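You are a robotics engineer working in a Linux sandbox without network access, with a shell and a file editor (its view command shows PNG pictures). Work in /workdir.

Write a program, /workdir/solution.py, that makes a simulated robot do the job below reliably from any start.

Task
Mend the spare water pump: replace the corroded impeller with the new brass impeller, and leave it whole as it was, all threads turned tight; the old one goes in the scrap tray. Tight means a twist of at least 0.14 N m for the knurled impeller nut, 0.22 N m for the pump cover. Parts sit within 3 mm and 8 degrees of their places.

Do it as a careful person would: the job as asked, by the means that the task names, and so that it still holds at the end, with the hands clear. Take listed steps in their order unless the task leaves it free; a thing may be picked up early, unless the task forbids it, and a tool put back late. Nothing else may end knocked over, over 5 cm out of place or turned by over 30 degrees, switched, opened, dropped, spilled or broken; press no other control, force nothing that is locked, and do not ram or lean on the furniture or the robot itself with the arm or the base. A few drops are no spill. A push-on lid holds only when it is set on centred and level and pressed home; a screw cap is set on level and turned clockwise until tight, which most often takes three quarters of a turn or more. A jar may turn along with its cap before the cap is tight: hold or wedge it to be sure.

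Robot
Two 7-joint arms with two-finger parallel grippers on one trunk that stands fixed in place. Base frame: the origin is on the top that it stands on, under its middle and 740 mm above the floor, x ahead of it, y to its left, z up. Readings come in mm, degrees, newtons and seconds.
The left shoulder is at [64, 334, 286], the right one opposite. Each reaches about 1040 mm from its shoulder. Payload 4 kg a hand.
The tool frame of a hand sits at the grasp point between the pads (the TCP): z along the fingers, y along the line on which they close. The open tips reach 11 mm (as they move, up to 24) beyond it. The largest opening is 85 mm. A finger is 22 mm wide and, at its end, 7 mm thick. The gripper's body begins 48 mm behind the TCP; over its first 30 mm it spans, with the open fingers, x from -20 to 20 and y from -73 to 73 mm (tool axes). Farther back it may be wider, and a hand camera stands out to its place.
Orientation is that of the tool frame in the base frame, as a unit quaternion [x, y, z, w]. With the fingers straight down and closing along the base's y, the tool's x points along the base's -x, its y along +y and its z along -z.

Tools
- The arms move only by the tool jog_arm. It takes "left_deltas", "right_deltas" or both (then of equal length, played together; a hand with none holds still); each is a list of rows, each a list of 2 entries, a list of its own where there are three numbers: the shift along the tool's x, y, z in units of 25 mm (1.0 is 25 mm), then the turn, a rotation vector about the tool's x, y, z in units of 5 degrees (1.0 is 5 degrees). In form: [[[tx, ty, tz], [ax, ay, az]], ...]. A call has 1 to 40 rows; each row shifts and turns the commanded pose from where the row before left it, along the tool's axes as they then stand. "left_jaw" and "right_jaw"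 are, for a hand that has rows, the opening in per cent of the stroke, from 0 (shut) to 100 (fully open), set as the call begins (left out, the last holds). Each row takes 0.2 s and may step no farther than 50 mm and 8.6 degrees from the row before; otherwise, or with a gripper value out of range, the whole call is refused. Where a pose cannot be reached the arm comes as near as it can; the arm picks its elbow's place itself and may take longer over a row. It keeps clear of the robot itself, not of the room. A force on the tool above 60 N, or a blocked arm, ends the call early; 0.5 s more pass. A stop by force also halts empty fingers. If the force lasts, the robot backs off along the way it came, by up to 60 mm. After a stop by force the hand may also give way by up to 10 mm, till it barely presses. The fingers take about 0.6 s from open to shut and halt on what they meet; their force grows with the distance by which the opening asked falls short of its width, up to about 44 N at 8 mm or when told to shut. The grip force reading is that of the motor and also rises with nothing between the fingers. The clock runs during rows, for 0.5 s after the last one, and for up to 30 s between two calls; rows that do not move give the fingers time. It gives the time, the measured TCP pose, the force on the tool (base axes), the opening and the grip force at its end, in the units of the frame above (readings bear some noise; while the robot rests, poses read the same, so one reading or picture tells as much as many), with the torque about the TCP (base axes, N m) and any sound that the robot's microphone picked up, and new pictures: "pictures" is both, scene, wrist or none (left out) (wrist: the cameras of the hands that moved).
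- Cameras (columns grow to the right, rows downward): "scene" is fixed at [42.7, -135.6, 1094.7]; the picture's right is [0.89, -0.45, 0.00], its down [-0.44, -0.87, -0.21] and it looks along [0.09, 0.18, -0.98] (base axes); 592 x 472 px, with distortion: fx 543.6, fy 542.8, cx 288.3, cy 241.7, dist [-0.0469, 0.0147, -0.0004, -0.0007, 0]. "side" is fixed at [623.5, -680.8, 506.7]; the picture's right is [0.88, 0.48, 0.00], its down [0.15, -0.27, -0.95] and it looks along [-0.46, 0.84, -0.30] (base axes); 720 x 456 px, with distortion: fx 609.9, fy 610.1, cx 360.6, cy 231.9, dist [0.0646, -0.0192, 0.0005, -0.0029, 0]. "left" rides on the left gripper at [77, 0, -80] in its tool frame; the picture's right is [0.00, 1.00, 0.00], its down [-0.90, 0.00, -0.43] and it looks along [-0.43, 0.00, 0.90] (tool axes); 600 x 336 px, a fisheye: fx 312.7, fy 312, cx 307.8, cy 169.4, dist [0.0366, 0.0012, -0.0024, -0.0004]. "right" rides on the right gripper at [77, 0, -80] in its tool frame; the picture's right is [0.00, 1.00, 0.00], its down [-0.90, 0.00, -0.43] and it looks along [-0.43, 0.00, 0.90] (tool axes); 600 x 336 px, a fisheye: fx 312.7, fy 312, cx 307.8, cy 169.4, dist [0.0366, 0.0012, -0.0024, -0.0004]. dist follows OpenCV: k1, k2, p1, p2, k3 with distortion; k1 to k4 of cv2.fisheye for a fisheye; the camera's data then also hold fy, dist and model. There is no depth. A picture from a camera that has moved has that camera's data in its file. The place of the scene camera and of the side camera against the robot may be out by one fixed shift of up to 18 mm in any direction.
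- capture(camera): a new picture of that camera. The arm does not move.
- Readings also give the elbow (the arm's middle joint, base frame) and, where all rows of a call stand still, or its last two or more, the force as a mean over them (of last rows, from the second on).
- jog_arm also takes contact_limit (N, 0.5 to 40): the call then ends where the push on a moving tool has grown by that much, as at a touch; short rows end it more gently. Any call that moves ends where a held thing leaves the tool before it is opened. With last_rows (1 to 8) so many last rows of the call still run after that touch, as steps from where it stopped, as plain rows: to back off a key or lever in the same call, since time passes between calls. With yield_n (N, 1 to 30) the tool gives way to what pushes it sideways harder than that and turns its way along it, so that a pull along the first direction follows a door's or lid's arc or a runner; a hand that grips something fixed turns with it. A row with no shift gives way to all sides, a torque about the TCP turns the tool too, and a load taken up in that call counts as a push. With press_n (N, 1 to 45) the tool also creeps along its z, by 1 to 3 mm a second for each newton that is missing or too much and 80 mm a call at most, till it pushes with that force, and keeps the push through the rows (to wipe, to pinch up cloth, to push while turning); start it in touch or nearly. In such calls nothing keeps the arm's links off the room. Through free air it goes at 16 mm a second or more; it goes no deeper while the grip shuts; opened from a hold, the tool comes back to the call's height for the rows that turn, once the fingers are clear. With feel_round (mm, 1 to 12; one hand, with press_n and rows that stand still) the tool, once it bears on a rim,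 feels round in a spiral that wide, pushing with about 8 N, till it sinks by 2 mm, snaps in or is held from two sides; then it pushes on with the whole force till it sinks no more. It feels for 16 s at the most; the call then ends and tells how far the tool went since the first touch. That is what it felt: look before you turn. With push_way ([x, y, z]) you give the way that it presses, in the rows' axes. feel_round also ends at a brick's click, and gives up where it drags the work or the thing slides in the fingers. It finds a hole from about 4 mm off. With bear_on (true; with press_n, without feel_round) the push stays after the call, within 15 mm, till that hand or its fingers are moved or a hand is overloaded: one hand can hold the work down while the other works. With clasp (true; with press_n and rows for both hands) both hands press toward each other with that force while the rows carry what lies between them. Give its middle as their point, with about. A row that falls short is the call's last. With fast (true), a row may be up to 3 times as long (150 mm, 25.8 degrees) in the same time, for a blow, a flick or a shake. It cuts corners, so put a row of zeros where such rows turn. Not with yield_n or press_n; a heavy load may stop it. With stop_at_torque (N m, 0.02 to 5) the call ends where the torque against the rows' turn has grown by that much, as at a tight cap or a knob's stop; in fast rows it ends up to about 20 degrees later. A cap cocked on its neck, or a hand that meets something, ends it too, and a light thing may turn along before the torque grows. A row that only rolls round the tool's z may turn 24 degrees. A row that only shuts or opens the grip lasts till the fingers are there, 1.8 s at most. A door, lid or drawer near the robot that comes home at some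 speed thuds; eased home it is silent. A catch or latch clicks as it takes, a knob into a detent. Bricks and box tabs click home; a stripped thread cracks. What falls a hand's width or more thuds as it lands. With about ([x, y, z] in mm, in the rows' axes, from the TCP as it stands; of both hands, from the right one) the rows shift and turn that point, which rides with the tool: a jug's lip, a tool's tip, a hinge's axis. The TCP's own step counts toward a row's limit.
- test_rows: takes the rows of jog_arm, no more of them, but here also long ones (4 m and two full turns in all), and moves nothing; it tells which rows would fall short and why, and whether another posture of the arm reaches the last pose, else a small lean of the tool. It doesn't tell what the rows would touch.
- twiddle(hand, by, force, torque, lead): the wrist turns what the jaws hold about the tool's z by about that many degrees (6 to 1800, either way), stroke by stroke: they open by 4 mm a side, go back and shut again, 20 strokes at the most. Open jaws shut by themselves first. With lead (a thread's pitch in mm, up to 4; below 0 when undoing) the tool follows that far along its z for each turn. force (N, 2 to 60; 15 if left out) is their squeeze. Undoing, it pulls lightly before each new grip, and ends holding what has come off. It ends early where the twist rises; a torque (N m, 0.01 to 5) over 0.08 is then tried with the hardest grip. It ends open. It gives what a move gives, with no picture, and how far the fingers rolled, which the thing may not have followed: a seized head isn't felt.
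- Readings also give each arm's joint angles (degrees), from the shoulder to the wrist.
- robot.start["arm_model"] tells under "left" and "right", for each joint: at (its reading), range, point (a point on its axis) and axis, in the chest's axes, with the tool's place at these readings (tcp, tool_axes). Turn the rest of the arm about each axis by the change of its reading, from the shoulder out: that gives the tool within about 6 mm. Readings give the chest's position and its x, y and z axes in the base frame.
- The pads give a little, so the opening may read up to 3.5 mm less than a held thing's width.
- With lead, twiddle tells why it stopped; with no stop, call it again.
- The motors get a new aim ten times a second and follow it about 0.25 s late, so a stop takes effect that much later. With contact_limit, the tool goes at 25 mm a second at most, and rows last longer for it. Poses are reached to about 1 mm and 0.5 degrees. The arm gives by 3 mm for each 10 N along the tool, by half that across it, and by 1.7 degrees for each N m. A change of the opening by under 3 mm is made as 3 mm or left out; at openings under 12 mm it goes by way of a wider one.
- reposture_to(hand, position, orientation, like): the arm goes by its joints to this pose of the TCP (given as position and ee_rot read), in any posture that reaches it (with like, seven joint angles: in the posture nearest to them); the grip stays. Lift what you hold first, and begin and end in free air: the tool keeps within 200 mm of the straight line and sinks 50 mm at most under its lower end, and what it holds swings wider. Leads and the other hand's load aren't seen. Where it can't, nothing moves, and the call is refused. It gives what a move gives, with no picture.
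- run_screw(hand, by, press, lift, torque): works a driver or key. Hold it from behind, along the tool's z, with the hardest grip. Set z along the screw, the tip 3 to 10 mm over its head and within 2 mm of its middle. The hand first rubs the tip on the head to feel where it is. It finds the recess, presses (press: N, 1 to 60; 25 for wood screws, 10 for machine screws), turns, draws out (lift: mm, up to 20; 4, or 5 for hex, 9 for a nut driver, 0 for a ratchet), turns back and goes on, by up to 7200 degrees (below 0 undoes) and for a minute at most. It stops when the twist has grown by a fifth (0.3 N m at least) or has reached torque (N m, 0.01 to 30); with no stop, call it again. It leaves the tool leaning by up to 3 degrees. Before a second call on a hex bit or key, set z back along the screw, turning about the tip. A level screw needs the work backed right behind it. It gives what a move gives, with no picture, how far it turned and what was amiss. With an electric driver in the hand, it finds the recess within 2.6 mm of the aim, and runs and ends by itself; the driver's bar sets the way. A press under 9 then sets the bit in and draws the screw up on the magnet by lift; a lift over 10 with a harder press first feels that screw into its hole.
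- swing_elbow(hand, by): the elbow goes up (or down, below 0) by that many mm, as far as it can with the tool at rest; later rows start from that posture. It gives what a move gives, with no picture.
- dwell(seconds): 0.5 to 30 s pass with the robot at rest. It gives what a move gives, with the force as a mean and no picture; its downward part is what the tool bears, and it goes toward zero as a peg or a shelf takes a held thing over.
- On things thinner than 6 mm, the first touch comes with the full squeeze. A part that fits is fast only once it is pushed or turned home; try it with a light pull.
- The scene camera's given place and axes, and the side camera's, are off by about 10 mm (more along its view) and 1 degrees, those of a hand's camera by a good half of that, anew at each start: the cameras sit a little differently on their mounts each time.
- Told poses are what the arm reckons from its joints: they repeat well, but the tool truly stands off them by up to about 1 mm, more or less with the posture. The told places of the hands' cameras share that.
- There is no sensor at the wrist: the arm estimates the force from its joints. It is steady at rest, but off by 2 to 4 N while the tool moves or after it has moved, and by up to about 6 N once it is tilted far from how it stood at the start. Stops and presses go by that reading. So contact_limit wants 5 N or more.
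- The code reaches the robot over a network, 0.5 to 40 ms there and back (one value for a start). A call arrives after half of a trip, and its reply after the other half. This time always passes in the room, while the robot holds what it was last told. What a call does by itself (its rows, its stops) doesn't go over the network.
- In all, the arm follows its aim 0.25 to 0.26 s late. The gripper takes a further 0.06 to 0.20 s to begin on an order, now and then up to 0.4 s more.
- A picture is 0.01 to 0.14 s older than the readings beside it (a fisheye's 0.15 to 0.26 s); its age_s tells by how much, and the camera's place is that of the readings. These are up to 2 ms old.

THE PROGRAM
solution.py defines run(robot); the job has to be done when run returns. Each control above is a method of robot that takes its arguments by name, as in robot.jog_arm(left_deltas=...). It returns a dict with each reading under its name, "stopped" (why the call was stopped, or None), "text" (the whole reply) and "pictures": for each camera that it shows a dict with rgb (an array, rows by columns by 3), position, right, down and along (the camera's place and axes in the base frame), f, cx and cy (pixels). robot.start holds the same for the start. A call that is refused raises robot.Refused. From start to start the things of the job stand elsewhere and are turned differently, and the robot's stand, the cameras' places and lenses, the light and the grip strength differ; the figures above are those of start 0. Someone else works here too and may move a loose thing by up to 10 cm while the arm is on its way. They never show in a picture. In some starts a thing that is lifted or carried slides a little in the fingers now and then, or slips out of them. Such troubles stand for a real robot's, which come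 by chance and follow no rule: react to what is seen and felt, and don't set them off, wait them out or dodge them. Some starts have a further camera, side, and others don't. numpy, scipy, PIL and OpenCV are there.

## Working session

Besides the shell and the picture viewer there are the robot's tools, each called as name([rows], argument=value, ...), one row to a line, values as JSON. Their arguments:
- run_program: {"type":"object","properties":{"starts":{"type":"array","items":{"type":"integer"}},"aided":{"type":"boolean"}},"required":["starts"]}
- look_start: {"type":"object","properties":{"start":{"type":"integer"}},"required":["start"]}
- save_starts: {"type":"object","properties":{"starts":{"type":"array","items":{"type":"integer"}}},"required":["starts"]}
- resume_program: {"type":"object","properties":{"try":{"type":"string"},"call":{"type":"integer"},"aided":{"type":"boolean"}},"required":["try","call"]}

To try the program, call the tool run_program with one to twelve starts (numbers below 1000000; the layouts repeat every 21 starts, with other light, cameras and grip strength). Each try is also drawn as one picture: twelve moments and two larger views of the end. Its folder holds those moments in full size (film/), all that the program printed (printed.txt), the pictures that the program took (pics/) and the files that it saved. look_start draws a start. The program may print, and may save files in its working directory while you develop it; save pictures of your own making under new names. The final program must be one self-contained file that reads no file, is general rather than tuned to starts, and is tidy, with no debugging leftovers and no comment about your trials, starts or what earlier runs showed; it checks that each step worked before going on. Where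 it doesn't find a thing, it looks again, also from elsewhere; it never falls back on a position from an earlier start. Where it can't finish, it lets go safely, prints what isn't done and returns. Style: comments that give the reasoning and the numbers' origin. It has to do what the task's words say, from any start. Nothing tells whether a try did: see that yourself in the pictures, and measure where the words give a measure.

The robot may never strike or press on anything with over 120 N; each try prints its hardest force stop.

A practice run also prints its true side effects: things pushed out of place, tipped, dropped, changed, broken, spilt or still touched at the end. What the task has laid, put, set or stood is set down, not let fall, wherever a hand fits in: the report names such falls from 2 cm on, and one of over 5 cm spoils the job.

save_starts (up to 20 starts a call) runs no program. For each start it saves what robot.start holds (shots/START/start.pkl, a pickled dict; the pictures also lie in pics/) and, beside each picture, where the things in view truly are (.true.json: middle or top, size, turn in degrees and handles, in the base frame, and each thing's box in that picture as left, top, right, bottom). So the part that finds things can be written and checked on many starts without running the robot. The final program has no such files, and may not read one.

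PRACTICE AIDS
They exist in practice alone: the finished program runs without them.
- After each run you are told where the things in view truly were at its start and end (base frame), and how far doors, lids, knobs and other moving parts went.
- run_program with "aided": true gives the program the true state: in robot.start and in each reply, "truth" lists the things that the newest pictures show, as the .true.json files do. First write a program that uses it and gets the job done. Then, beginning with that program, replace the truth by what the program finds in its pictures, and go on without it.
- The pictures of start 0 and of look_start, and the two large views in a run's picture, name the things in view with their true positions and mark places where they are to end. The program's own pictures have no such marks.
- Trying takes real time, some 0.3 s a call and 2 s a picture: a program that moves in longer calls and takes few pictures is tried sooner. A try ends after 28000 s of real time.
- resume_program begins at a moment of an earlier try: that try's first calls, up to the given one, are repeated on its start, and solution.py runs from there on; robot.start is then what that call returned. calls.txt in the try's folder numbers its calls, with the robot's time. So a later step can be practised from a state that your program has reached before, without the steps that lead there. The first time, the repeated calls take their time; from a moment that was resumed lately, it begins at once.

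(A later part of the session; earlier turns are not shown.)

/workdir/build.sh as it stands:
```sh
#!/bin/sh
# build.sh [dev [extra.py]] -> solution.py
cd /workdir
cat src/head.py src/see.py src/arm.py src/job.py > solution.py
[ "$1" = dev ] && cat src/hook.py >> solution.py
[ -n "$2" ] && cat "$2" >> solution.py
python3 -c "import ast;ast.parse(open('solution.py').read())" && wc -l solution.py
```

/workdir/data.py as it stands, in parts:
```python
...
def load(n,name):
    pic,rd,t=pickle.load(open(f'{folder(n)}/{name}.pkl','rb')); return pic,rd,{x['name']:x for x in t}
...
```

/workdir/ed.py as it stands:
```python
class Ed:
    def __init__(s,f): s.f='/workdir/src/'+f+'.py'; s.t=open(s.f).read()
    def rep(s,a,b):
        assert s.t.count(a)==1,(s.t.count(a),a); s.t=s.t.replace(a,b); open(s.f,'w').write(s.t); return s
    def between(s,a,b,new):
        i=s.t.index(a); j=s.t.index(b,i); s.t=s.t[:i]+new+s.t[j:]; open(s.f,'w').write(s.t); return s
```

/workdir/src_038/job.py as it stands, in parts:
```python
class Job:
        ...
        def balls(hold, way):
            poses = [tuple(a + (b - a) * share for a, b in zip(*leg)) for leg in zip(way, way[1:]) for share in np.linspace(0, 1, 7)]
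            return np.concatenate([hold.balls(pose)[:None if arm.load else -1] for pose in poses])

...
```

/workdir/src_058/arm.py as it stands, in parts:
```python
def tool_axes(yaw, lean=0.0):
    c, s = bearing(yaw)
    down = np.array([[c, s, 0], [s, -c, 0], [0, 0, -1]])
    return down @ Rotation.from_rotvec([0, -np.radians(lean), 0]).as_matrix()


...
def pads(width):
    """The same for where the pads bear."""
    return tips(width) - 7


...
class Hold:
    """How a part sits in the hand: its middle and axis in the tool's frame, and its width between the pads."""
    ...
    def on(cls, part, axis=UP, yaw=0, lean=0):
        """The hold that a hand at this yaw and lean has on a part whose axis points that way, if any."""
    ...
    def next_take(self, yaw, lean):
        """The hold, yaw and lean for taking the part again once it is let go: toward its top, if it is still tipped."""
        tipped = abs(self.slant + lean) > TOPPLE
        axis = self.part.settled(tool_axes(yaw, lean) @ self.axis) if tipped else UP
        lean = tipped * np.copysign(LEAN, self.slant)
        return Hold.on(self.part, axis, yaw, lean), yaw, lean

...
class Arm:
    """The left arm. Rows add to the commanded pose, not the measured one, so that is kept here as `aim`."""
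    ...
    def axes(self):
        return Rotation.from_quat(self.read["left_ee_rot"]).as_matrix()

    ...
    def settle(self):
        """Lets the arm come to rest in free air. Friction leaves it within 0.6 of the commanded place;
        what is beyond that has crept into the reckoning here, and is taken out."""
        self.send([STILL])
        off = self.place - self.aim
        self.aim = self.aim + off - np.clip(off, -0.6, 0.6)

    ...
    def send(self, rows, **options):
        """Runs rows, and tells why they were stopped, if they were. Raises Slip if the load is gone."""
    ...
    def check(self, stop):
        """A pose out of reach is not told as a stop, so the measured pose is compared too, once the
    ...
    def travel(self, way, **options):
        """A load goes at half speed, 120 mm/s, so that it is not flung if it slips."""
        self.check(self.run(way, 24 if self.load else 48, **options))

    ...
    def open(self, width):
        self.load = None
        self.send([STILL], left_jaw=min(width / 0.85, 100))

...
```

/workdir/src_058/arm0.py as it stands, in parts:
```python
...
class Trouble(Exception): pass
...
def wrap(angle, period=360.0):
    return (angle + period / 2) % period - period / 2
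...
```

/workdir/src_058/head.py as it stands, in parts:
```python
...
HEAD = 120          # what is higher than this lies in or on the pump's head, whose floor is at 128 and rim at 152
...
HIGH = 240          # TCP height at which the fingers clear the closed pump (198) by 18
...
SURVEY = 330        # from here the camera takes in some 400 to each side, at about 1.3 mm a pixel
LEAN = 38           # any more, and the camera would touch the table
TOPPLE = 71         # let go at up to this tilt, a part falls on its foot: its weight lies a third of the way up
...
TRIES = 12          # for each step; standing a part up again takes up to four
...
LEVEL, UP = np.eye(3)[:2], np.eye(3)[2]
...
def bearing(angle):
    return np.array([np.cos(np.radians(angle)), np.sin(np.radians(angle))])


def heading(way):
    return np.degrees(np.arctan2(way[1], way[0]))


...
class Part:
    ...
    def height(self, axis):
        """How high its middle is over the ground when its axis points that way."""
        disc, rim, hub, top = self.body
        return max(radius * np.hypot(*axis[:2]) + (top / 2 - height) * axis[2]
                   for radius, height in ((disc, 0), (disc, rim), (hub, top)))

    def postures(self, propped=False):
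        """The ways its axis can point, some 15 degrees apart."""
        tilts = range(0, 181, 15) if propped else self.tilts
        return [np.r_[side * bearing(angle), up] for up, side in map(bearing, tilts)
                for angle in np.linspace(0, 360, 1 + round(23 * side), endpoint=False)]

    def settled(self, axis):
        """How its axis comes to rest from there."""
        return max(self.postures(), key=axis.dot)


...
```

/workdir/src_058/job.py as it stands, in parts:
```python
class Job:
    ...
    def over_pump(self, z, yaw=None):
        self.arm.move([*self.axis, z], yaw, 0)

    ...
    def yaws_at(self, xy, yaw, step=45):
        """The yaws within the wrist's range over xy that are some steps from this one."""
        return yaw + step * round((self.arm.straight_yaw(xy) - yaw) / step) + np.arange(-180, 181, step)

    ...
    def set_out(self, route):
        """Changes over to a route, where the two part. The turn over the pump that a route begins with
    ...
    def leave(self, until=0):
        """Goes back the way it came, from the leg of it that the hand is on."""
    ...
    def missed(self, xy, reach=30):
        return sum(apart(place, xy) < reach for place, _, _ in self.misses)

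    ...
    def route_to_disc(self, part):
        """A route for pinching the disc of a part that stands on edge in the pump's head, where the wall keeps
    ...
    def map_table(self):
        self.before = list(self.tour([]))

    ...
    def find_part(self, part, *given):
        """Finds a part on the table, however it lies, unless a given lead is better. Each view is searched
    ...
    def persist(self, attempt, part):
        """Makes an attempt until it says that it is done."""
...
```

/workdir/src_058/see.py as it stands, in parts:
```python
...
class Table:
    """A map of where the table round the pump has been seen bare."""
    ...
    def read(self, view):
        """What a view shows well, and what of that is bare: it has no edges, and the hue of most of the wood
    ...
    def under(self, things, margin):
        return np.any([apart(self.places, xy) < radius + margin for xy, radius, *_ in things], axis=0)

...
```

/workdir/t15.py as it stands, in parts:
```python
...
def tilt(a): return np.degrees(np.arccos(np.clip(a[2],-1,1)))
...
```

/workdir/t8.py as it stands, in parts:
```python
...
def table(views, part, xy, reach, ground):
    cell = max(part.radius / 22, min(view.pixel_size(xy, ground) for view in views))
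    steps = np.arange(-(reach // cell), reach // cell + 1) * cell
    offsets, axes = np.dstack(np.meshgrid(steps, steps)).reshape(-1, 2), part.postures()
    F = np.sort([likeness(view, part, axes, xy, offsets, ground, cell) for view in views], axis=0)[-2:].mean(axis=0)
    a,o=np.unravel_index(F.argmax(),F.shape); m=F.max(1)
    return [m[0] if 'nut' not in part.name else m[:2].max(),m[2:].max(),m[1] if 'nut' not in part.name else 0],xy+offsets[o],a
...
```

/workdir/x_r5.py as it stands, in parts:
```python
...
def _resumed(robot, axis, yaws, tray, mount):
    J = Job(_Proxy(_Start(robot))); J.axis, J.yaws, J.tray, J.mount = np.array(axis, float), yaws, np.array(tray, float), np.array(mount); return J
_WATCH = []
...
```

```bash
cd /workdir && grep -nE "t=?\s*1(19|2[0-9]|3[0-9]|4[0-4])\b|\b1(19|2[0-9]|3[0-9]|4[0-4])\.[0-9]" runs/058_start292/calls.txt | cut -c1-150 | head -30; head -3 runs/058_start292/calls.txt | cut -c1-200; cat x_r5.py; python3 - <<'EOF'
import pickle
f=open('/workdir/runs/058_start292/calls.pkl','rb'); pickle.load(f)
while True:
    try: n,k,r=pickle.load(f)
    except EOFError: break
    if n=='jog_arm' and 142<r['time_s']<143: print(r['text'][:1500]); break
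EOF
```

```text
145:145 119.1 s jog_arm
146:146 120.0 s jog_arm
147:147 122.0 s jog_arm
148:148 122.7 s jog_arm
149:149 123.5 s jog_arm
150:150 126.4 s jog_arm
151:151 128.0 s jog_arm
152:152 131.4 s jog_arm
153:153 133.1 s jog_arm
154:154 136.6 s jog_arm
155:155 137.3 s jog_arm
156:156 138.9 s jog_arm
157:157 142.4 s jog_arm
158:158 143.9 s jog_arm
1 1.6 s reposture_to
2 7.0 s reposture_to
3 9.9 s jog_arm

# ---- resume helper (dev only)
class _Start:
    def __init__(s, r):
        s._r = r; s.start = dict(r.start); s.start['pictures'] = dict(r.capture(camera='scene')['pictures'])
    def __getattr__(s, n): return getattr(s._r, n)
def _resumed(robot, axis, yaws, tray, mount):
    J = Job(_Proxy(_Start(robot))); J.axis, J.yaws, J.tray, J.mount = np.array(axis, float), yaws, np.array(tray, float), np.array(mount); return J
_WATCH = []
_send3 = Arm.send
def _send4(self, rows, **o):
    try: return _send3(self, rows, **o)
    finally:
        if _WATCH: _log('      TRUE', _true(_WATCH[0]))
Arm.send = _send4
def run(robot):
    global TRIES
    J = _resumed(robot, (20, -200), (-15, 75), (210, -180), [2.57, 0.2, 9.3, -0.65, 0.48, 0.17]); arm = J.arm
    J.table = Table(J.axis, [(0, 0), J.right_base]); arm.open(85); J.over_pump(SURVEY, 30); J.home = arm.read; J.over_pump(HIGH); J.map_table()
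    J.old.in_pump, J.old.place, J.old.ground = False, J.tray, 4; J.new.in_pump = True
    c = J.cover; c.in_pump, c.loose, c.place = False, True, np.array([-150., -260]); _WATCH.append(c)
    J.table.bare |= J.table.under([(c.place, 48)], 25)
    import base64, zlib; J.table.bare |= np.unpackbits(np.frombuffer(zlib.decompress(base64.b64decode('eJztmk1s3MYVx4eiLKqJEconO4Vrqs0hvdlADg2QRlwgQHNMj71FSC89tkAPCSyYdBLEPhS1jg0QQAJyaG/N0eihopOgMgKjMooecghq+iO2UaQNZQUQN+JyMvPmg+R7M9o95LgPsEwOfzt87z9vPncZm9vc5ja3uc1tbnOb29zm9j3byRm5cNYKixm5lRm5xRm5YEaOrc/IuR2k7iyh+5hra9V9om9v5PIu4E2BOF5BNQnvrAnFnxJzAAYcW6W4qF92nbEMc7XiQlQWY65RXIDKQszp+Bj+LHFQc32H5GdTzOWKG5Qzh4PFUFhpExyYNCogb3KHgw4BW+IIdwuYOxx0CVg6HHQJSJv4wClghQt4E7kErLFS/Mgl4KTBSvGHtsv3ituWpFpluV7xl5woUBusr8PRTk5SKGg2iICTvYKkUBg5BHxUkoDD5x5RAT+sSMCXXRk4rknAN1wCthskNcqsWKeZtUaEqdJ2hQTcbpHUqJ9JCxrw/RwLIwaPr2jA4xFOjXb1lc8YCbjZJgK+yEwG9osvEAH/xrKccpuE+4JlBcks1VsHQj9iSUkFpA1ykEcVySwYEoYNMt4OfV140CCTKnB14W1c0NbsEm0QRxfeYAltEDVMDLi/s5BmoOr+A+4/LKEZqAIZcFo9rP91zPF44ppEMsLZXtznDnYqOitRAf83+bqdbRI54mWCOToGViHfI5SjC5eMP3JwRMCapZ9wfgVzJeYaFt8oaSAVFvoLFrWb0wVsoyKQMmSIa3Cmvj4KBNOmiCMCpnkgnUgQdwULmLBAVngNhRtgAeM8YD/ifBeHiwQ8ekUswYS39zG3PgxYZJpYqu3w/SE3ZheQMN+Km5XzvB5yTX4GCfMlY8Ll7FI24NrRSZSB9yCwU3vpgOOrZv1mCm4XbCRuD+4MuU0zzZn3PF4HLvvrkLuJBXyoAksOh9wDLOCBCiw+GHJPjIAms8Z/ULdjDlPWrhZibBasRsDmH1ASteL6A7b2gla8yZeRgL9m8s3hJINO8X6eK49Gi0jA9+GTAU9Np1AebWMBvypAer4lWn+x8+g2FrD9MTzNRC+u08iuMB+TDFx5F94menGTHQruFJR+A/L3BOQ3fwH3F0XVmRwvlqH0W/3arms++Impv03OiotF8GhiOJuB/30K7s+Jy1iGvgAe/dNwVsBxBPfnRTVXZPcOwCO7IbECPlCB/Uxc3oBhYEuW5najYbh9FdhL4rKEYeA14AxmBaxVZrwsLiuYiJ6XpR8WhjMC1qrFfygvU3kFAn5u6zMCiqFE5mos6m+S3AhYshgLmIOD0Y4cvXIjYP0D46EV8J7i7ohLmNhAwPas4ayA9ba8vQxVF1bAdoQF5FCyIt7Li8IKyFexgCo/fwVXoNHrULppmsQIqAbZ34P30ArnofQqy4cCKvF/k5lPsNNQ+G+SgfDin6bcDMtPKxnYKhJQzQJQPTw4AYX7uAsLk53htOUW1IeJgGo6O2081QI2VECYpqKSm/kPRv+WCnjQCK3iTzLT1V+FUpupVsB96Vfy9ZbhIAP5nwxnBayPyhFLdvbM/Ke68C3DWQGb31XLF9Lsz0Zo1YUfGq7bW2+JaZg3zxmhVRc+MFwnYMbfDnnzLNe5swDcmAp4lU1OZvULXC3zWJB6BGxkTI10/zY8ueIRsITYb4l/fzlWwFpyW1VqGuR57Q0WsJESFcuxEVp59CkRUK113jgvs6nz6B4VcLQi/nwsx1R4R629IQKGDUwzdqGRKRXwLNyzohdh7FpI29BZVidaCdc60GlYQJ/lSECfFVhAj5XTOD1vk3Ugtkr951hID61Wj8g6EFujHrV+oZW1+tE0oQ2XTxNavdekTOrlrvXcmyq0wY4RsOfcsQJy1bg/nyaMwlyHCUPTwPq0DNQZYPbCqY/TGfXb4wVsNMaWjxemYsjc3HWMuTNLZ51ZlPsEVGuhN4cVOjgoP/vWkMsIVqgH54ZcJ0wbd7X1FNGWWK5O+jFME8bH9TLrzju8Nziik+GegG/Kym19a0MPOwHFwi3odYkUvVhBWyJDSoheFy/GiA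MB5c7xcglR5ca/fMilimMXoxK8KLQ/K6MhpwTM2UJcQO0lc1usG2sJTiFS/i/t34KTa9nSpQLu7qpi1Gxa6EO+vLQmuTB9kmNCmRJ69/9LZ6RnwV49cnNK6DJePAERvKqWlw6TAlaHya0T0Hlean7p4aSA9VHcvAbcqW66RyYFbMprpjPyFQ8nhYFhVqWUGSmIgTDRdA6E2bWpbI8JsdkMVJw5XaPGYQtlUjT+yMdJ5h3LRZ/7OCmgnB/VAi187OOSgX/BNz7OduER3D5Z93C6C9d6LfSWBzNduFnN4XYj93BawEYPi2sjX4XGP1VR4uUgA3mth5Z41cdBZmWNPtOINn0cCJO2hrt6LGeFjgofZ8dA8Cz0cnYMhMwPn/i4YMiNfZwVEJQJfUN0N4kAEba5j0s1p7+/GPk4k4FqTaA2Ay7rJhG4ue3jukmkkJWXPq43OUjupo/rza4yqHe9XNZVKOr+2MulvG93vVzSx3b3vdxgdg3tVpXY4Nu2wO60iPWXJzXzDr2D5UnJLnq5/vKkWHrZ25P6yxMWnasZnt2MdQK2LP7jxrLvi+hOQLHn211bNIcM2AYC3t8Kxh5usPC9e8exAlRG1ne1m/Md4RPrM4e8t45B1hNQ7Uo9XNrjYBNlAs6HXNLj4Cyz0I6j+voCwra2cnMR5rQwuKH7AjZZJwzmiICtm/N9QU64DHO5Mw66cyiV3zniEswpYcioTnYOSphE7B1e7HNk66WEubCGflbi+NJHHmutpuhnJXSHAc9HcY5ygXCFPIMekYCJgOVyWJpDu+MErM84ewkRkLuz38W5st/J4SCYZytXUs65F3YMC+4tH/2Jj3PP3Dp+CuTi+HuUy1zcp5RLXZxjNZi4OEfLOQV0jG/uw4QZBXS0nPvQoWDkd0TOgB0t5wzYEYgzYEequgOmgbgDLoJypoAre8hhLXNxNTuLudQd8DMzCSMm7o74DqWGZ/Y=')), np.uint8))[:321*321].reshape(321,321).astype(bool)
    J.find_part(c); TRIES = 6
    try: J.persist(J.refit, c)
    except Trouble as e: print(e)
    print(_N, *_NOTE, sep=' | ')
time_s: 142.4
left_position: [151.6, -127.3, 189.8]
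left_ee_rot: [0.944, 0.33, 0.001, 0.003]
left_ft_force: [3.0, 12.3, 0.1]
left_ft_torque: [-0.22, -0.33, 0.06]
left_width: 55.5
left_finger_force: 43.1
left_joint angles: [118.6, 41.0, 68.0, 94.7, -39.8, 71.8, -81.0]
left_elbow: [-66.1, 79.1, 599.0]
right_position: [535.7, -108.2, 629.1]
right_ee_rot: [0.023, 0.852, 0.387, 0.351]
right_ft_force: [-1.4, 1.0, -2.5]
right_ft_torque: [0.31, -0.75, -0.16]
right_width: 85.2
right_finger_force: 0.1
right_joint angles: [-71.6, 21.2, -108.6, 79.9, 3.1, 45.2, 150.0]
right_elbow: [92.9, -473.1, 680.0]
left joints allow a turn about the tool's z of: [350.0, 0.0]
chest position: [0.0, -0.1, 285.7]
chest axes: [[1.0, 0.0, 0.0], [0.0, 1.0, 0.0], [0.0, 0.0, 1.0]]
```

```bash
cd /workdir && cat > x_roll.py <<'EOF'

def run(robot):
    arm = Arm(robot); xy = arm.aim[:2].copy(); lo, hi = (-187.5, 37.5) if xy[0] > 100 else (-15, 75)
    for per in (8, 12, 16, 23):
        arm.travel([(np.r_[xy, 240], (lo + hi) / 2, 0)]); arm.travel([(np.r_[xy, 226], (lo + hi) / 2 + 1, 0)]); arm.settle()
        for goal in (lo, hi, lo, hi):
            n = int(np.ceil(abs(goal - arm.yaw) / per)); t = arm.read['time_s']
            rows = [[[0, 0, 0], [0, 0, -(goal - arm.yaw) / n / 5]]] * n
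            arm.yaw, arm.aim_axes = goal, tool_axes(goal); arm.send(rows); r = arm.read
            print(per, goal, 'dt %.1f' % (r['time_s'] - t), arm.place - arm.aim, np.round(arm.joints), r['left_elbow'], 'turn %.1f' % np.degrees(Rotation.from_matrix(arm.axes.T @ arm.aim_axes).magnitude()))
EOF
./build.sh dev x_roll.py; grep -n "put_aside:pump cover" runs/058_start296/log.txt | head -1; grep -E " (8[5-9]|9[0-9]|10[0-9])\.[0-9] s jog" runs/058_start296/calls.txt | tr '\n' ';'
```

```text
1752 solution.py
69:> put_aside:pump cover t=87
143 85.0 s jog_arm;145 87.0 s jog_arm;146 88.1 s jog_arm;147 89.2 s jog_arm;148 89.9 s jog_arm;149 90.7 s jog_arm;150 93.6 s jog_arm;151 95.2 s jog_arm;152 96.9 s jog_arm;153 97.8 s jog_arm;154 99.6 s jog_arm;155 100.3 s jog_arm;156 101.9 s jog_arm;157 103.6 s jog_arm;158 105.5 s jog_arm;159 107.3 s jog_arm;160 108.1 s jog_arm;161 109.7 s jog_arm;
```

resume_program(try="058_start292", call=145, aided=true)

```text
start 292: the program ran to its end; ended at 200 s after 28 calls; force stops 0; side effects: none; picture: runs/059_start292/film.png
truly, at the start (base frame, mm): new brass impeller middle [279.0, 12.0, 12.0], turned 82.0 degrees; pump cover middle [150.0, -130.0, 169.0], turned 90.0 degrees; scrap tray top [130.0, 60.0, 4.0], turned 0.0 degrees; feed auger middle [274.0, 315.0, 24.0], turned 90.0 degrees; scrap tray middle [130.0, 60.0, 11.0], turned 90.0 degrees; yoke middle [145.0, 236.0, 19.0], turned 90.0 degrees
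truly, at the end (base frame, mm): new brass impeller middle [279.0, 12.0, 12.0], turned 82.0 degrees; pump cover middle [150.0, -130.0, 169.0], turned 90.0 degrees; scrap tray top [130.0, 60.0, 4.0], turned 0.0 degrees; scrap tray middle [130.0, 60.0, 11.0], turned 90.0 degrees; yoke middle [145.0, 236.0, 19.0], turned 90.0 degrees; leaflet middle [-223.0, 63.0, 133.0], turned 77.0 degrees
8 -187.5 dt 3.5 [0.3 0.  0.3] [ 54.  31. -40.  87.  21.  69.  91.] [192.9, 159.0, 647.0] turn 0.4
8 37.5 dt 6.3 [ 0.  -0.1  0.7] [  88.   26.   14.   88.   -6.   67. -110.] [72.1, 144.1, 663.1] turn 0.3
8 -187.5 dt 6.4 [0.1 0.2 0.5] [ 54.  32. -40.  88.  21.  69.  90.] [194.0, 159.9, 646.8] turn 0.2
8 37.5 dt 6.3 [0.  0.  0.2] [  87.   26.   13.   89.   -6.   66. -111.] [74.0, 146.9, 664.2] turn 0.2
12 -187.5 dt 2.5 [0.3 0.2 0. ] [ 54.  31. -39.  88.  20.  68.  91.] [189.0, 161.1, 649.1] turn 0.4
12 37.5 dt 4.3 [ 0.1  0.7 -0.6] [  88.   26.   14.   89.   -7.   66. -110.] [71.2, 145.9, 664.0] turn 0.2
12 -187.5 dt 4.3 [ 0.4  0.6 -0.7] [ 54.  31. -40.  88.  21.  69.  90.] [193.0, 160.1, 646.8] turn 0.3
12 37.5 dt 4.5 [-0.1  0.  -0.4] [  89.   26.   15.   89.   -7.   66. -110.] [69.9, 143.9, 663.1] turn 0.3
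16 -187.5 dt 2.3 [-0.4  0.4 -0.5] [ 49.  34. -49.  88.  27.  71.  86.] [218.2, 159.0, 637.0] turn 0.6
16 37.5 dt 3.7 [-0.1  0.4 -0.5] [118.  38.  66.  90. -35.  76. -85.] [-55.1, 93.9, 615.1] turn 0.6
16 -187.5 dt 3.8 [0.5 0.2 0.1] [ 44.  39. -60.  87.  34.  74.  79.] [252.1, 155.9, 617.0] turn 0.4
16 37.5 dt 3.7 [ 0.6  0.2 -0.1] [116.  36.  63.  90. -33.  74. -87.] [-43.9, 101.9, 624.1] turn 0.2
23 -187.5 dt 1.9 [0.8 0.7 0.6] [ 46.  36. -55.  87.  31.  73.  82.] [234.9, 158.0, 628.1] turn 0.4
23 37.5 dt 3.6 [ 0.1 -0.2 -0.3] [120.  40.  71.  90. -38.  78. -82.] [-67.0, 87.1, 606.2] turn 0.3
23 -187.5 dt 3.5 [0.3 0.7 0.1] [ 39.  49. -79.  87.  49.  84.  68.] [310.1, 138.9, 565.9] turn 0.3
23 37.5 dt 3.4 [-0.6  0.4  0.2] [121.  42.  75.  90. -41.  80. -80.] [-77.1, 79.8, 595.9] turn 0.2
```

```bash
cd /workdir && cat > /tmp/e.py <<'EOF'
import sys; sys.path.insert(0,'/workdir')
from ed import Ed
a=Ed('arm')
a.rep('''        """Rows for straight legs through these poses. A row may be 50 and 8.6 degrees long, a mere roll 24."""''',
'''        """Rows for straight legs through these poses. A row may be 50 and 8.6 degrees long. A mere roll goes
        by 12 a row: any faster, and the wrist lags, so that the elbow swings out to help it."""''')
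a.rep('max(turn, 23 * roll)','max(turn, 12 * roll)')
a.between('    def next_take(self','    def balls(self','''    def next_takes(self, yaw, lean):
        """Each (hold, yaw, lean) for taking the part again once it is let go: toward its top, if it is still tipped."""
        axis = self.part.settled(tool_axes(yaw, lean) @ self.axis)
        if abs(self.axis[1]) > 0.99:  # its top is toward a finger
            takes = [(yaw + turn, np.copysign(LEAN, axis[:2] @ bearing(yaw + turn))) for turn in (90, -90)]
        elif abs(self.slant + lean) > TOPPLE:
            takes = [(yaw, np.copysign(LEAN, self.slant))]
        else:
            axis, takes = UP, [(yaw, 0)]
        return [(Hold.on(self.part, axis, *take), *take) for take in takes]

''')
e=Ed('job')
e.rep('self.route([hold.next_take(*way[-1][1:])], xy, ground, chosen)','self.route(hold.next_takes(*way[-1][1:]), xy, ground, chosen)')
e.between('    def route_to_disc(self','    # ----- finding the pump','''    def route_to_disc(self, part):
        """A route for pinching the disc of a part that stands on edge, where the fingers cannot get at its hub.
        The tips go 12 down the disc. In the pump's head they then stay just over hub and shaft."""
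        disc, rim, _, top = part.body
        width, room = rim + 2 * part.vanes, 6 if part.ground > HEAD else 12
        level, upward = np.r_[bearing(heading(part.axis)), 0], UP - part.axis[2] * part.axis
        pinch = np.r_[part.place, part.ground + part.height(part.axis)] + (rim - top) / 2 * part.axis
        pinch += (disc - 5) * upward / np.linalg.norm(upward)
        offset = (top - rim) / 2 * level - (disc - 5) * UP  # to its middle, once the pads have stood it straight
        yaws = [yaw for yaw in self.yaws_at(part.place, heading(level)) if abs(wrap(yaw - heading(level), 180)) > 89]
        choices = [(Hold(part, [0, 0, pads(width)] + offset @ axes, level @ axes, width, room), yaw, 0)
                   for yaw, axes in zip(yaws, map(tool_axes, yaws))]
        return self.route(choices, (pinch + offset)[:2], (pinch + offset)[2] - disc)

    def route_to_propped(self, part):
        """A route for taking a part that is in none of its usual postures. After some misses, its tilt is ignored."""
        routes = [self.route_round, self.route_to]
        if part.propped and part is not self.nut and self.missed(part.place) < 3:
            on_edge = part.ground > HEAD and abs(part.axis[2]) < 0.4 and part is not self.cover
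            routes = [self.route_to_disc if on_edge else self.route_to, self.route_round]
        route = next(filter(None, (route(part) for route in routes)), None)
        if not route:
            raise Trouble(f"the hand cannot get at the {part.name}")
        return route

''')
e.rep('''                self.leave()
            doubts = doubts + 1 if seen else 0
''','''                self.leave()
            elif part is self.cover and part.tilted and (route := self.route_to_disc(part)):  # it is too wide to span
                return self.fish(*route)
            doubts = doubts + 1 if seen else 0
''')
e.between('        return self.fish(part)','        arm.open(hold.jaw)\n        self.set_out(way)\n        arm.settle()','''        return self.fish(*self.route_to_propped(part))

    def fish(self, way, hold):
        """Takes a part without a further look, which would not tell its tilt. A light pull is the check."""
        arm, part = self.arm, hold.part
''')
EOF
python3 /tmp/e.py; diff src_058/job.py src/job.py; awk 'length>120{print FILENAME": "FNR}' src/{head,see,arm,job}.py; sed -n 124,134p runs/058_start300/log.txt | cut -c1-200; grep AXIS runs/058_start300/log.txt; grep TRAY runs/058_start300/log.txt; grep -E " 1(6[0-9]|7[0-2])\.[0-9] s" runs/058_start300/calls.txt | tr '\n' ';'; python3 --version
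```

```text
231,232c231,232
<         """A route for pinching the disc of a part that stands on edge in the pump's head, where the wall keeps
<         the fingers from its hub. The tips go 12 down the disc, which is 8 thick, and stay just over hub and shaft."""
---
>         """A route for pinching the disc of a part that stands on edge, where the fingers cannot get at its hub.
>         The tips go 12 down the disc. In the pump's head they then stay just over hub and shaft."""
233a234
>         width, room = rim + 2 * part.vanes, 6 if part.ground > HEAD else 12
238,239c239,241
<         choices = [(Hold(part, [0, 0, pads(8)] + offset @ tool_axes(yaw), level @ tool_axes(yaw), 8, room=6), yaw, 0)
<                    for yaw in self.yaws_at(part.place, heading(level)) if abs(wrap(yaw - heading(level), 180)) > 89]
---
>         yaws = [yaw for yaw in self.yaws_at(part.place, heading(level)) if abs(wrap(yaw - heading(level), 180)) > 89]
>         choices = [(Hold(part, [0, 0, pads(width)] + offset @ axes, level @ axes, width, room), yaw, 0)
>                    for yaw, axes in zip(yaws, map(tool_axes, yaws))]
241a244,254
>     def route_to_propped(self, part):
>         """A route for taking a part that is in none of its usual postures. After some misses, its tilt is ignored."""
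>         routes = [self.route_round, self.route_to]
>         if part.propped and part is not self.nut and self.missed(part.place) < 3:
>             on_edge = part.ground > HEAD and abs(part.axis[2]) < 0.4 and part is not self.cover
>             routes = [self.route_to_disc if on_edge else self.route_to, self.route_round]
>         route = next(filter(None, (route(part) for route in routes)), None)
>         if not route:
>             raise Trouble(f"the hand cannot get at the {part.name}")
>         return route
> 
505a519,520
>             elif part is self.cover and part.tilted and (route := self.route_to_disc(part)):  # it is too wide to span
>                 return self.fish(*route)
512c527
<         return self.fish(part)
---
>         return self.fish(*self.route_to_propped(part))
514,522c529,531
<     def fish(self, part):
<         """Takes a part that lies propped up. One more view would not tell its tilt, so a light pull is the check."""
<         arm, routes = self.arm, [self.route_round, self.route_to]
<         if part.propped and part is not self.nut and self.missed(part.place) < 3:
<             on_edge = part.ground > HEAD and abs(part.axis[2]) < 0.4 and part is not self.cover
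<             routes = [self.route_to_disc if on_edge else self.route_to, self.route_round]
<         way, hold = next(filter(None, (route(part) for route in routes)), (None, None))
<         if not way:
<             raise Trouble(f"the hand cannot get at the {part.name}")
---
>     def fish(self, way, hold):
>         """Takes a part without a further look, which would not tell its tilt. A light pull is the check."""
>         arm, part = self.arm, hold.part
562c571
<             if not again or self.route([hold.next_take(*way[-1][1:])], xy, ground, chosen):
---
>             if not again or self.route(hold.next_takes(*way[-1][1:]), xy, ground, chosen):
>> lay_aside:pump cover t=162
    ROUTE [-140.3 -150.7] slant 0 (0, 54.7, 4, (array([-140.3, -150.7,  121.5]), np.float64(-60.0), np.float64(0.0))) tests {'ok': 1}
    t=165.9 n=18 {} p=[-140.5 -150.   162.3] d=[-0.2  0.7 40.8] yaw=-60 lean=0 F=[-0.6, -0.6, 1.3] Tz=0.12 w=0.0 g=36.2 J=[86, 45, -48, 82, 35, 68, -79] E=586.0 stopped in row 16 (left hand): the held
    !! lay Slip('the pump cover slipped from the fingers')
    !! lay_aside Slip('the pump cover slipped from the fingers')
    !! put_aside Slip('the pump cover slipped from the fingers')
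    t=167.0 n=1 {'left_jaw': 16.47058823529412} p=[-140.5 -150.2  162.4] d=[ 0.  -0.2  0.1] yaw=-60 lean=0 F=[-0.9, -0.4, 1.2] Tz=0.14 w=14.1 g=0.0  
    t=169.1 n=8 {} p=[  20.3 -199.6  235.2] d=[0.2 0.4 0.2] yaw=-15 lean=0 F=[0.1, 0.5, -0.3] Tz=0.08 w=14.1 g=0.0 J=[73, 39, -39, 73, 24, 76, -97] E=615.9 
> recover:pump cover t=169
    t=169.8 n=1 {} p=[  19.6 -200.3  239.9] d=[-0.5 -0.3 -0.1] yaw=-15 lean=0 F=[0.2, 0.2, -0.4] Tz=-0.07 w=14.1 g=0.0  
    t=171.2 n=1 {'left_jaw': 100.0} p=[  19.7 -200.3  239.8] d=[-0.4 -0.3 -0.2] yaw=-15 lean=0 F=[0.2, 0.2, -0.5] Tz=-0.07 w=85.1 g=0.0  
    AXIS True [  19.7 -200.7] [-0.7, -1.75, 3.93, -0.31, 0.16, 0.09] (np.float64(-15.0), np.float64(75.0)) (array([  20., -200.,  169.]), 0.0, 0)
    AXIS None [  20.1 -200. ] [-0.7, -1.75, 3.93, -0.31, 0.16, 0.09] (np.float64(-15.0), np.float64(75.0)) (array([  20., -199.,  183.]), 90.0, 0)
    TRAY [ 208.5 -180.2] [210.0, -180.0, 11.0]
195 160.2 s jog_arm;196 161.5 s jog_arm;197 161.6 s test_rows;198 161.6 s test_rows;199 161.7 s test_rows;200 161.7 s test_rows;201 165.9 s jog_arm;202 167.0 s jog_arm;203 169.1 s jog_arm;204 169.8 s jog_arm;205 171.2 s jog_arm;206 171.9 s jog_arm;207 172.6 s jog_arm;208 172.6 s capture;Python 3.13.15
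```

```bash
cd /workdir && python3 - <<'EOF'
t=open('x_r5.py').read()
head=t[:t.index('def run(robot):')]
open('x_r6.py','w').write(head+'''def run(robot):
    global TRIES
    J = _resumed(robot, (20.1, -200), (-15, 75), (208.5, -180), [-0.7, -1.75, 3.93, -0.31, 0.16, 0.09]); arm = J.arm
    J.shift = np.array([0.4, 0.7])
    J.table = Table(J.axis, J.feet); arm.open(85); J.over_pump(SURVEY, 30); J.home = arm.read; J.over_pump(HIGH); J.map_table()
    J.new.place = np.array([185., -283])
    c = J.cover; c.in_pump, c.loose, c.place = False, True, np.array([-203., -269]); _WATCH.append(c)
    J.table.bare |= J.table.under([(c.place, 48)], 15)
    J.find_part(c); TRIES = 7
    try: J.persist(J.refit, c)
    except Trouble as e: print(e)
    print(_N, *_NOTE, sep=' | ')
''')
EOF
./build.sh dev x_r6.py
```

```text
1783 solution.py
```

resume_program(try="058_start300", call=203, aided=true)

```text
start 300: the program ran to its end; ended at 665 s after 989 calls; force stops 0; side effects: none; picture: runs/060_start300/film.png
truly, at the start (base frame, mm): new brass impeller middle [185.0, -283.0, 12.0], turned -2.0 degrees; pump cover middle [20.0, -200.0, 169.0], turned 0.0 degrees; scrap tray top [210.0, -180.0, 4.0], turned -90.0 degrees; feed auger middle [465.0, -324.0, 24.0], turned 0.0 degrees; leaflet middle [322.0, 116.0, 133.0], turned -8.0 degrees; yoke middle [386.0, -195.0, 19.0], turned 0.0 degrees
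truly, at the end (base frame, mm): new brass impeller middle [185.0, -283.0, 12.0], turned -2.0 degrees; pump cover middle [20.0, -200.0, 169.0], turned -78.0 degrees; scrap tray top [210.0, -180.0, 4.0], turned -90.0 degrees; scrap tray middle [210.0, -180.0, 11.0], turned 0.0 degrees; yoke middle [386.0, -195.0, 19.0], turned 0.0 degrees
Looking again: the fingers missed the pump cover.
Looking again: the pump cover slipped from the fingers.
The pump cover is tight: 0.97 N m.
{'reach': 730, 'look': 28}
```

```bash
cd /workdir; awk '/^> refit/{f=1} f' runs/060_start300/log.txt | grep -vE "LOOK|LAY .* False tests \{\}" | sed -E 's/np.float64//g; s/ +/ /g; s/J=\[.*E=/E=/' | cut -c1-210 | awk '{ if ($0 ~ /TRUE/) {if ($0!=last) print; last=$0} else print}' | head -120
```

```text
> refit:pump cover t=212
>> pick:pump cover t=212
 ROUTE [-204.8 -269.2] slant 88 None tests {'body': 16}
 ROUTE [-204.8 -269.2] slant 146 None tests {'arm': 1, 'body': 13, 'other': 1, 'joint': 2}
 ROUTE [-204.8 -269.2] slant 164 None tests {'arm': 3, 'body': 6, 'joint': 8}
 ROUTE [-204.8 -269.2] slant -64 None tests {'body': 5}
 ROUTE [-204.8 -269.2] slant -172 None tests {'arm': 3, 'body': 4, 'joint': 1}
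 ROUTE [-196. -242.1] slant 0 (0, 20, 4, (array([-201.8, -260.1, 168.1]), (-18.0), 0)) tests {'ok': 1}
>>> fish t=212
 t=214.9 n=1 {'left_jaw': 51.76470588235294} p=[ 20.8 -200.2 241.2] d=[ 0.7 -0.2 1.2] yaw=30 lean=0 F=[1.1, 0.6, 0.2] Tz=0.18 w=44.4 g=0.0 
 TRUE (array([-203., -269., 33.]), -97.0, 126)
 t=219.2 n=15 {} p=[-201.2 -260.1 166.8] d=[ 0.6 0. -1.3] yaw=-18 lean=0 F=[0.9, -0.3, 1.4] Tz=0.35 w=44.4 g=0.0 E=462.1 
 t=219.9 n=1 {} p=[-201.2 -260.1 167.6] d=[ 0.6 0. -0.5] yaw=-18 lean=0 F=[1.0, -0.3, 1.5] Tz=0.36 w=44.4 g=0.0 
 t=220.6 n=1 {} p=[-201.2 -260.1 167.6] d=[ 0.6 0. -0.5] yaw=-18 lean=0 F=[1.0, -0.3, 1.5] Tz=0.36 w=44.4 g=0.0 
 t=224.9 n=19 {'contact_limit': 7} p=[-200.4 -260. 94.8] d=[ 1.4 0.1 -0.8] yaw=-18 lean=0 F=[1.0, -0.1, 2.2] Tz=0.06 w=44.4 g=0.1 E=432.0 
 t=226.2 n=1 {'left_jaw': 0} p=[-200.3 -259.8 94.3] d=[ 1.5 0.3 -1.3] yaw=-18 lean=0 F=[1.8, -0.1, 0.8] Tz=-0.08 w=5.3 g=42.4 
 TRUE (array([-214., -301., 54.]), -100.0, 179)
 t=227.7 n=5 {'contact_limit': 14} p=[-200.1 -260.3 115.6] d=[ 1.7 -0.2 -0. ] yaw=-18 lean=0 F=[0.9, -0.3, -2.7] Tz=-0.14 w=5.3 g=43.1 
 TRUE (array([-214., -302., 75.]), -100.0, 179)
>> lay_aside:pump cover t=228
 ROUTE [-169.9 -270. ] slant 88 None tests {'body': 2}
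 ROUTE [-169.9 -270. ] slant 88 None tests {'body': 2}
 ROUTE [-169.9 -270. ] slant 88 None tests {'body': 1}
 ROUTE [-169.9 -270. ] slant 88 None tests {}
 ROUTE [-169.9 -270. ] slant 88 None tests {}
 ROUTE [-169.9 -270. ] slant 88 None tests {}
 ROUTE [-169.9 -270. ] slant 88 None tests {}
 ROUTE [-169.9 -270. ] slant 88 None tests {}
 ROUTE [-169.9 -270. ] slant 88 None tests {'arm': 1}
 ROUTE [-169.9 -270. ] slant 88 None tests {'arm': 1}
 ROUTE [-169.9 -270. ] slant 88 None tests {'arm': 1}
 ROUTE [-169.9 -270. ] slant 88 None tests {'joint': 1}
 ROUTE [-169.9 -270. ] slant 88 None tests {'joint': 1}
 ROUTE [-169.9 -270. ] slant 88 None tests {'joint': 1}
 ROUTE [-169.9 -270. ] slant 88 None tests {'joint': 1}
 ROUTE [-169.9 -270. ] slant 88 None tests {'joint': 1}
 ROUTE [-169.9 -270. ] slant 88 None tests {}
 ROUTE [-169.9 -270. ] slant 88 None tests {}
 ROUTE [-169.9 -270. ] slant 88 None tests {'arm': 1}
 ROUTE [-169.9 -270. ] slant 88 None tests {'arm': 1}
 ROUTE [-169.9 -270. ] slant 88 None tests {'arm': 1}
 ROUTE [-169.9 -270. ] slant 88 None tests {'joint': 1}
 ROUTE [-169.9 -270. ] slant 88 None tests {'joint': 1}
 ROUTE [-169.9 -270. ] slant 88 None tests {'joint': 1}
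 ROUTE [-169.9 -270. ] slant 88 None tests {'joint': 1}
 ROUTE [-169.9 -270. ] slant 88 None tests {'joint': 1}
 LAY (array([-169.9, -270. ]), 0, 0) False tests {'arm': 6, 'body': 10, 'ok': 26, 'joint': 10}
 ROUTE [-149.9 -300. ] slant 88 None tests {'body': 2}
 ROUTE [-149.9 -300. ] slant 88 None tests {}
 ROUTE [-149.9 -300. ] slant 88 None tests {}
 ROUTE [-149.9 -300. ] slant 88 None tests {}
 ROUTE [-149.9 -300. ] slant 88 None tests {}
 ROUTE [-149.9 -300. ] slant 88 None tests {'arm': 1}
 ROUTE [-149.9 -300. ] slant 88 None tests {'arm': 1}
 ROUTE [-149.9 -300. ] slant 88 None tests {'arm': 1}
 ROUTE [-149.9 -300. ] slant 88 None tests {'arm': 1}
 ROUTE [-149.9 -300. ] slant 88 None tests {'joint': 1}
 ROUTE [-149.9 -300. ] slant 88 None tests {'joint': 1}
 ROUTE [-149.9 -300. ] slant 88 None tests {'joint': 1}
 ROUTE [-149.9 -300. ] slant 88 None tests {'joint': 1}
 ROUTE [-149.9 -300. ] slant 88 None tests {'joint': 1}
 ROUTE [-149.9 -300. ] slant 88 None tests {'joint': 1}
 LAY (array([-149.9, -300. ]), 0, 0) False tests {'arm': 4, 'body': 3, 'ok': 15, 'joint': 6}
 ROUTE [-159.9 -230. ] slant 88 None tests {'body': 1}
 ROUTE [-159.9 -230. ] slant 88 None tests {'body': 1}
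 ROUTE [-159.9 -230. ] slant 88 None tests {}
 ROUTE [-159.9 -230. ] slant 88 None tests {}
 ROUTE [-159.9 -230. ] slant 88 None tests {}
 ROUTE [-159.9 -230. ] slant 88 None tests {}
 ROUTE [-159.9 -230. ] slant 88 None tests {}
 ROUTE [-159.9 -230. ] slant 88 None tests {}
 ROUTE [-159.9 -230. ] slant 88 None tests {}
 ROUTE [-159.9 -230. ] slant 88 None tests {}
 ROUTE [-159.9 -230. ] slant 88 None tests {'arm': 2}
 ROUTE [-159.9 -230. ] slant 88 None tests {'joint': 1}
 ROUTE [-159.9 -230. ] slant 88 None tests {'joint': 1}
 ROUTE [-159.9 -230. ] slant 88 None tests {'joint': 1}
 ROUTE [-159.9 -230. ] slant 88 None tests {'joint': 1}
 ROUTE [-159.9 -230. ] slant 88 None tests {'joint': 1}
 ROUTE [-159.9 -230. ] slant 88 None tests {'body': 1}
 ROUTE [-159.9 -230. ] slant 88 None tests {'body': 1}
 ROUTE [-159.9 -230. ] slant 88 None tests {}
 ROUTE [-159.9 -230. ] slant 88 None tests {}
 ROUTE [-159.9 -230. ] slant 88 None tests {}
 ROUTE [-159.9 -230. ] slant 88 None tests {}
 ROUTE [-159.9 -230. ] slant 88 None tests {}
 ROUTE [-159.9 -230. ] slant 88 None tests {}
 ROUTE [-159.9 -230. ] slant 88 None tests {}
 ROUTE [-159.9 -230. ] slant 88 None tests {}
 ROUTE [-159.9 -230. ] slant 88 None tests {'arm': 2}
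 ROUTE [-159.9 -230. ] slant 88 None tests {'joint': 1}
 ROUTE [-159.9 -230. ] slant 88 None tests {'joint': 1}
 ROUTE [-159.9 -230. ] slant 88 None tests {'joint': 1}
 ROUTE [-159.9 -230. ] slant 88 None tests {'joint': 1}
 ROUTE [-159.9 -230. ] slant 88 None tests {'joint': 1}
 LAY (array([-159.9, -230. ]), 0, 0) False tests {'arm': 4, 'body': 8, 'ok': 32, 'joint': 10}
 ROUTE [-149.9 -180. ] slant 88 None tests {'body': 1}
 ROUTE [-149.9 -180. ] slant 88 None tests {'body': 2}
 ROUTE [-149.9 -180. ] slant 88 None tests {'body': 1}
 ROUTE [-149.9 -180. ] slant 88 None tests {'body': 2}
 ROUTE [-149.9 -180. ] slant 88 None tests {}
 ROUTE [-149.9 -180. ] slant 88 None tests {}
 ROUTE [-149.9 -180. ] slant 88 None tests {}
 ROUTE [-149.9 -180. ] slant 88 None tests {}
 ROUTE [-149.9 -180. ] slant 88 None tests {}
 ROUTE [-149.9 -180. ] slant 88 None tests {}
 ROUTE [-149.9 -180. ] slant 88 None tests {'arm': 1, 'joint': 1}
 ROUTE [-149.9 -180. ] slant 88 None tests {'joint': 2}
 ROUTE [-149.9 -180. ] slant 88 None tests {'joint': 1}
 ROUTE [-149.9 -180. ] slant 88 None tests {'joint': 1}
 ROUTE [-149.9 -180. ] slant 88 None tests {'body': 1}
 ROUTE [-149.9 -180. ] slant 88 None tests {'joint': 1}
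 ROUTE [-149.9 -180. ] slant 88 None tests {'body': 1}
 ROUTE [-149.9 -180. ] slant 88 None tests {'body': 2}
 ROUTE [-149.9 -180. ] slant 88 None tests {'body': 1}
 ROUTE [-149.9 -180. ] slant 88 None tests {'body': 2}
 ROUTE [-149.9 -180. ] slant 88 None tests {}
 ROUTE [-149.9 -180. ] slant 88 None tests {}
 ROUTE [-149.9 -180. ] slant 88 None tests {}
 ROUTE [-149.9 -180. ] slant 88 None tests {}
```

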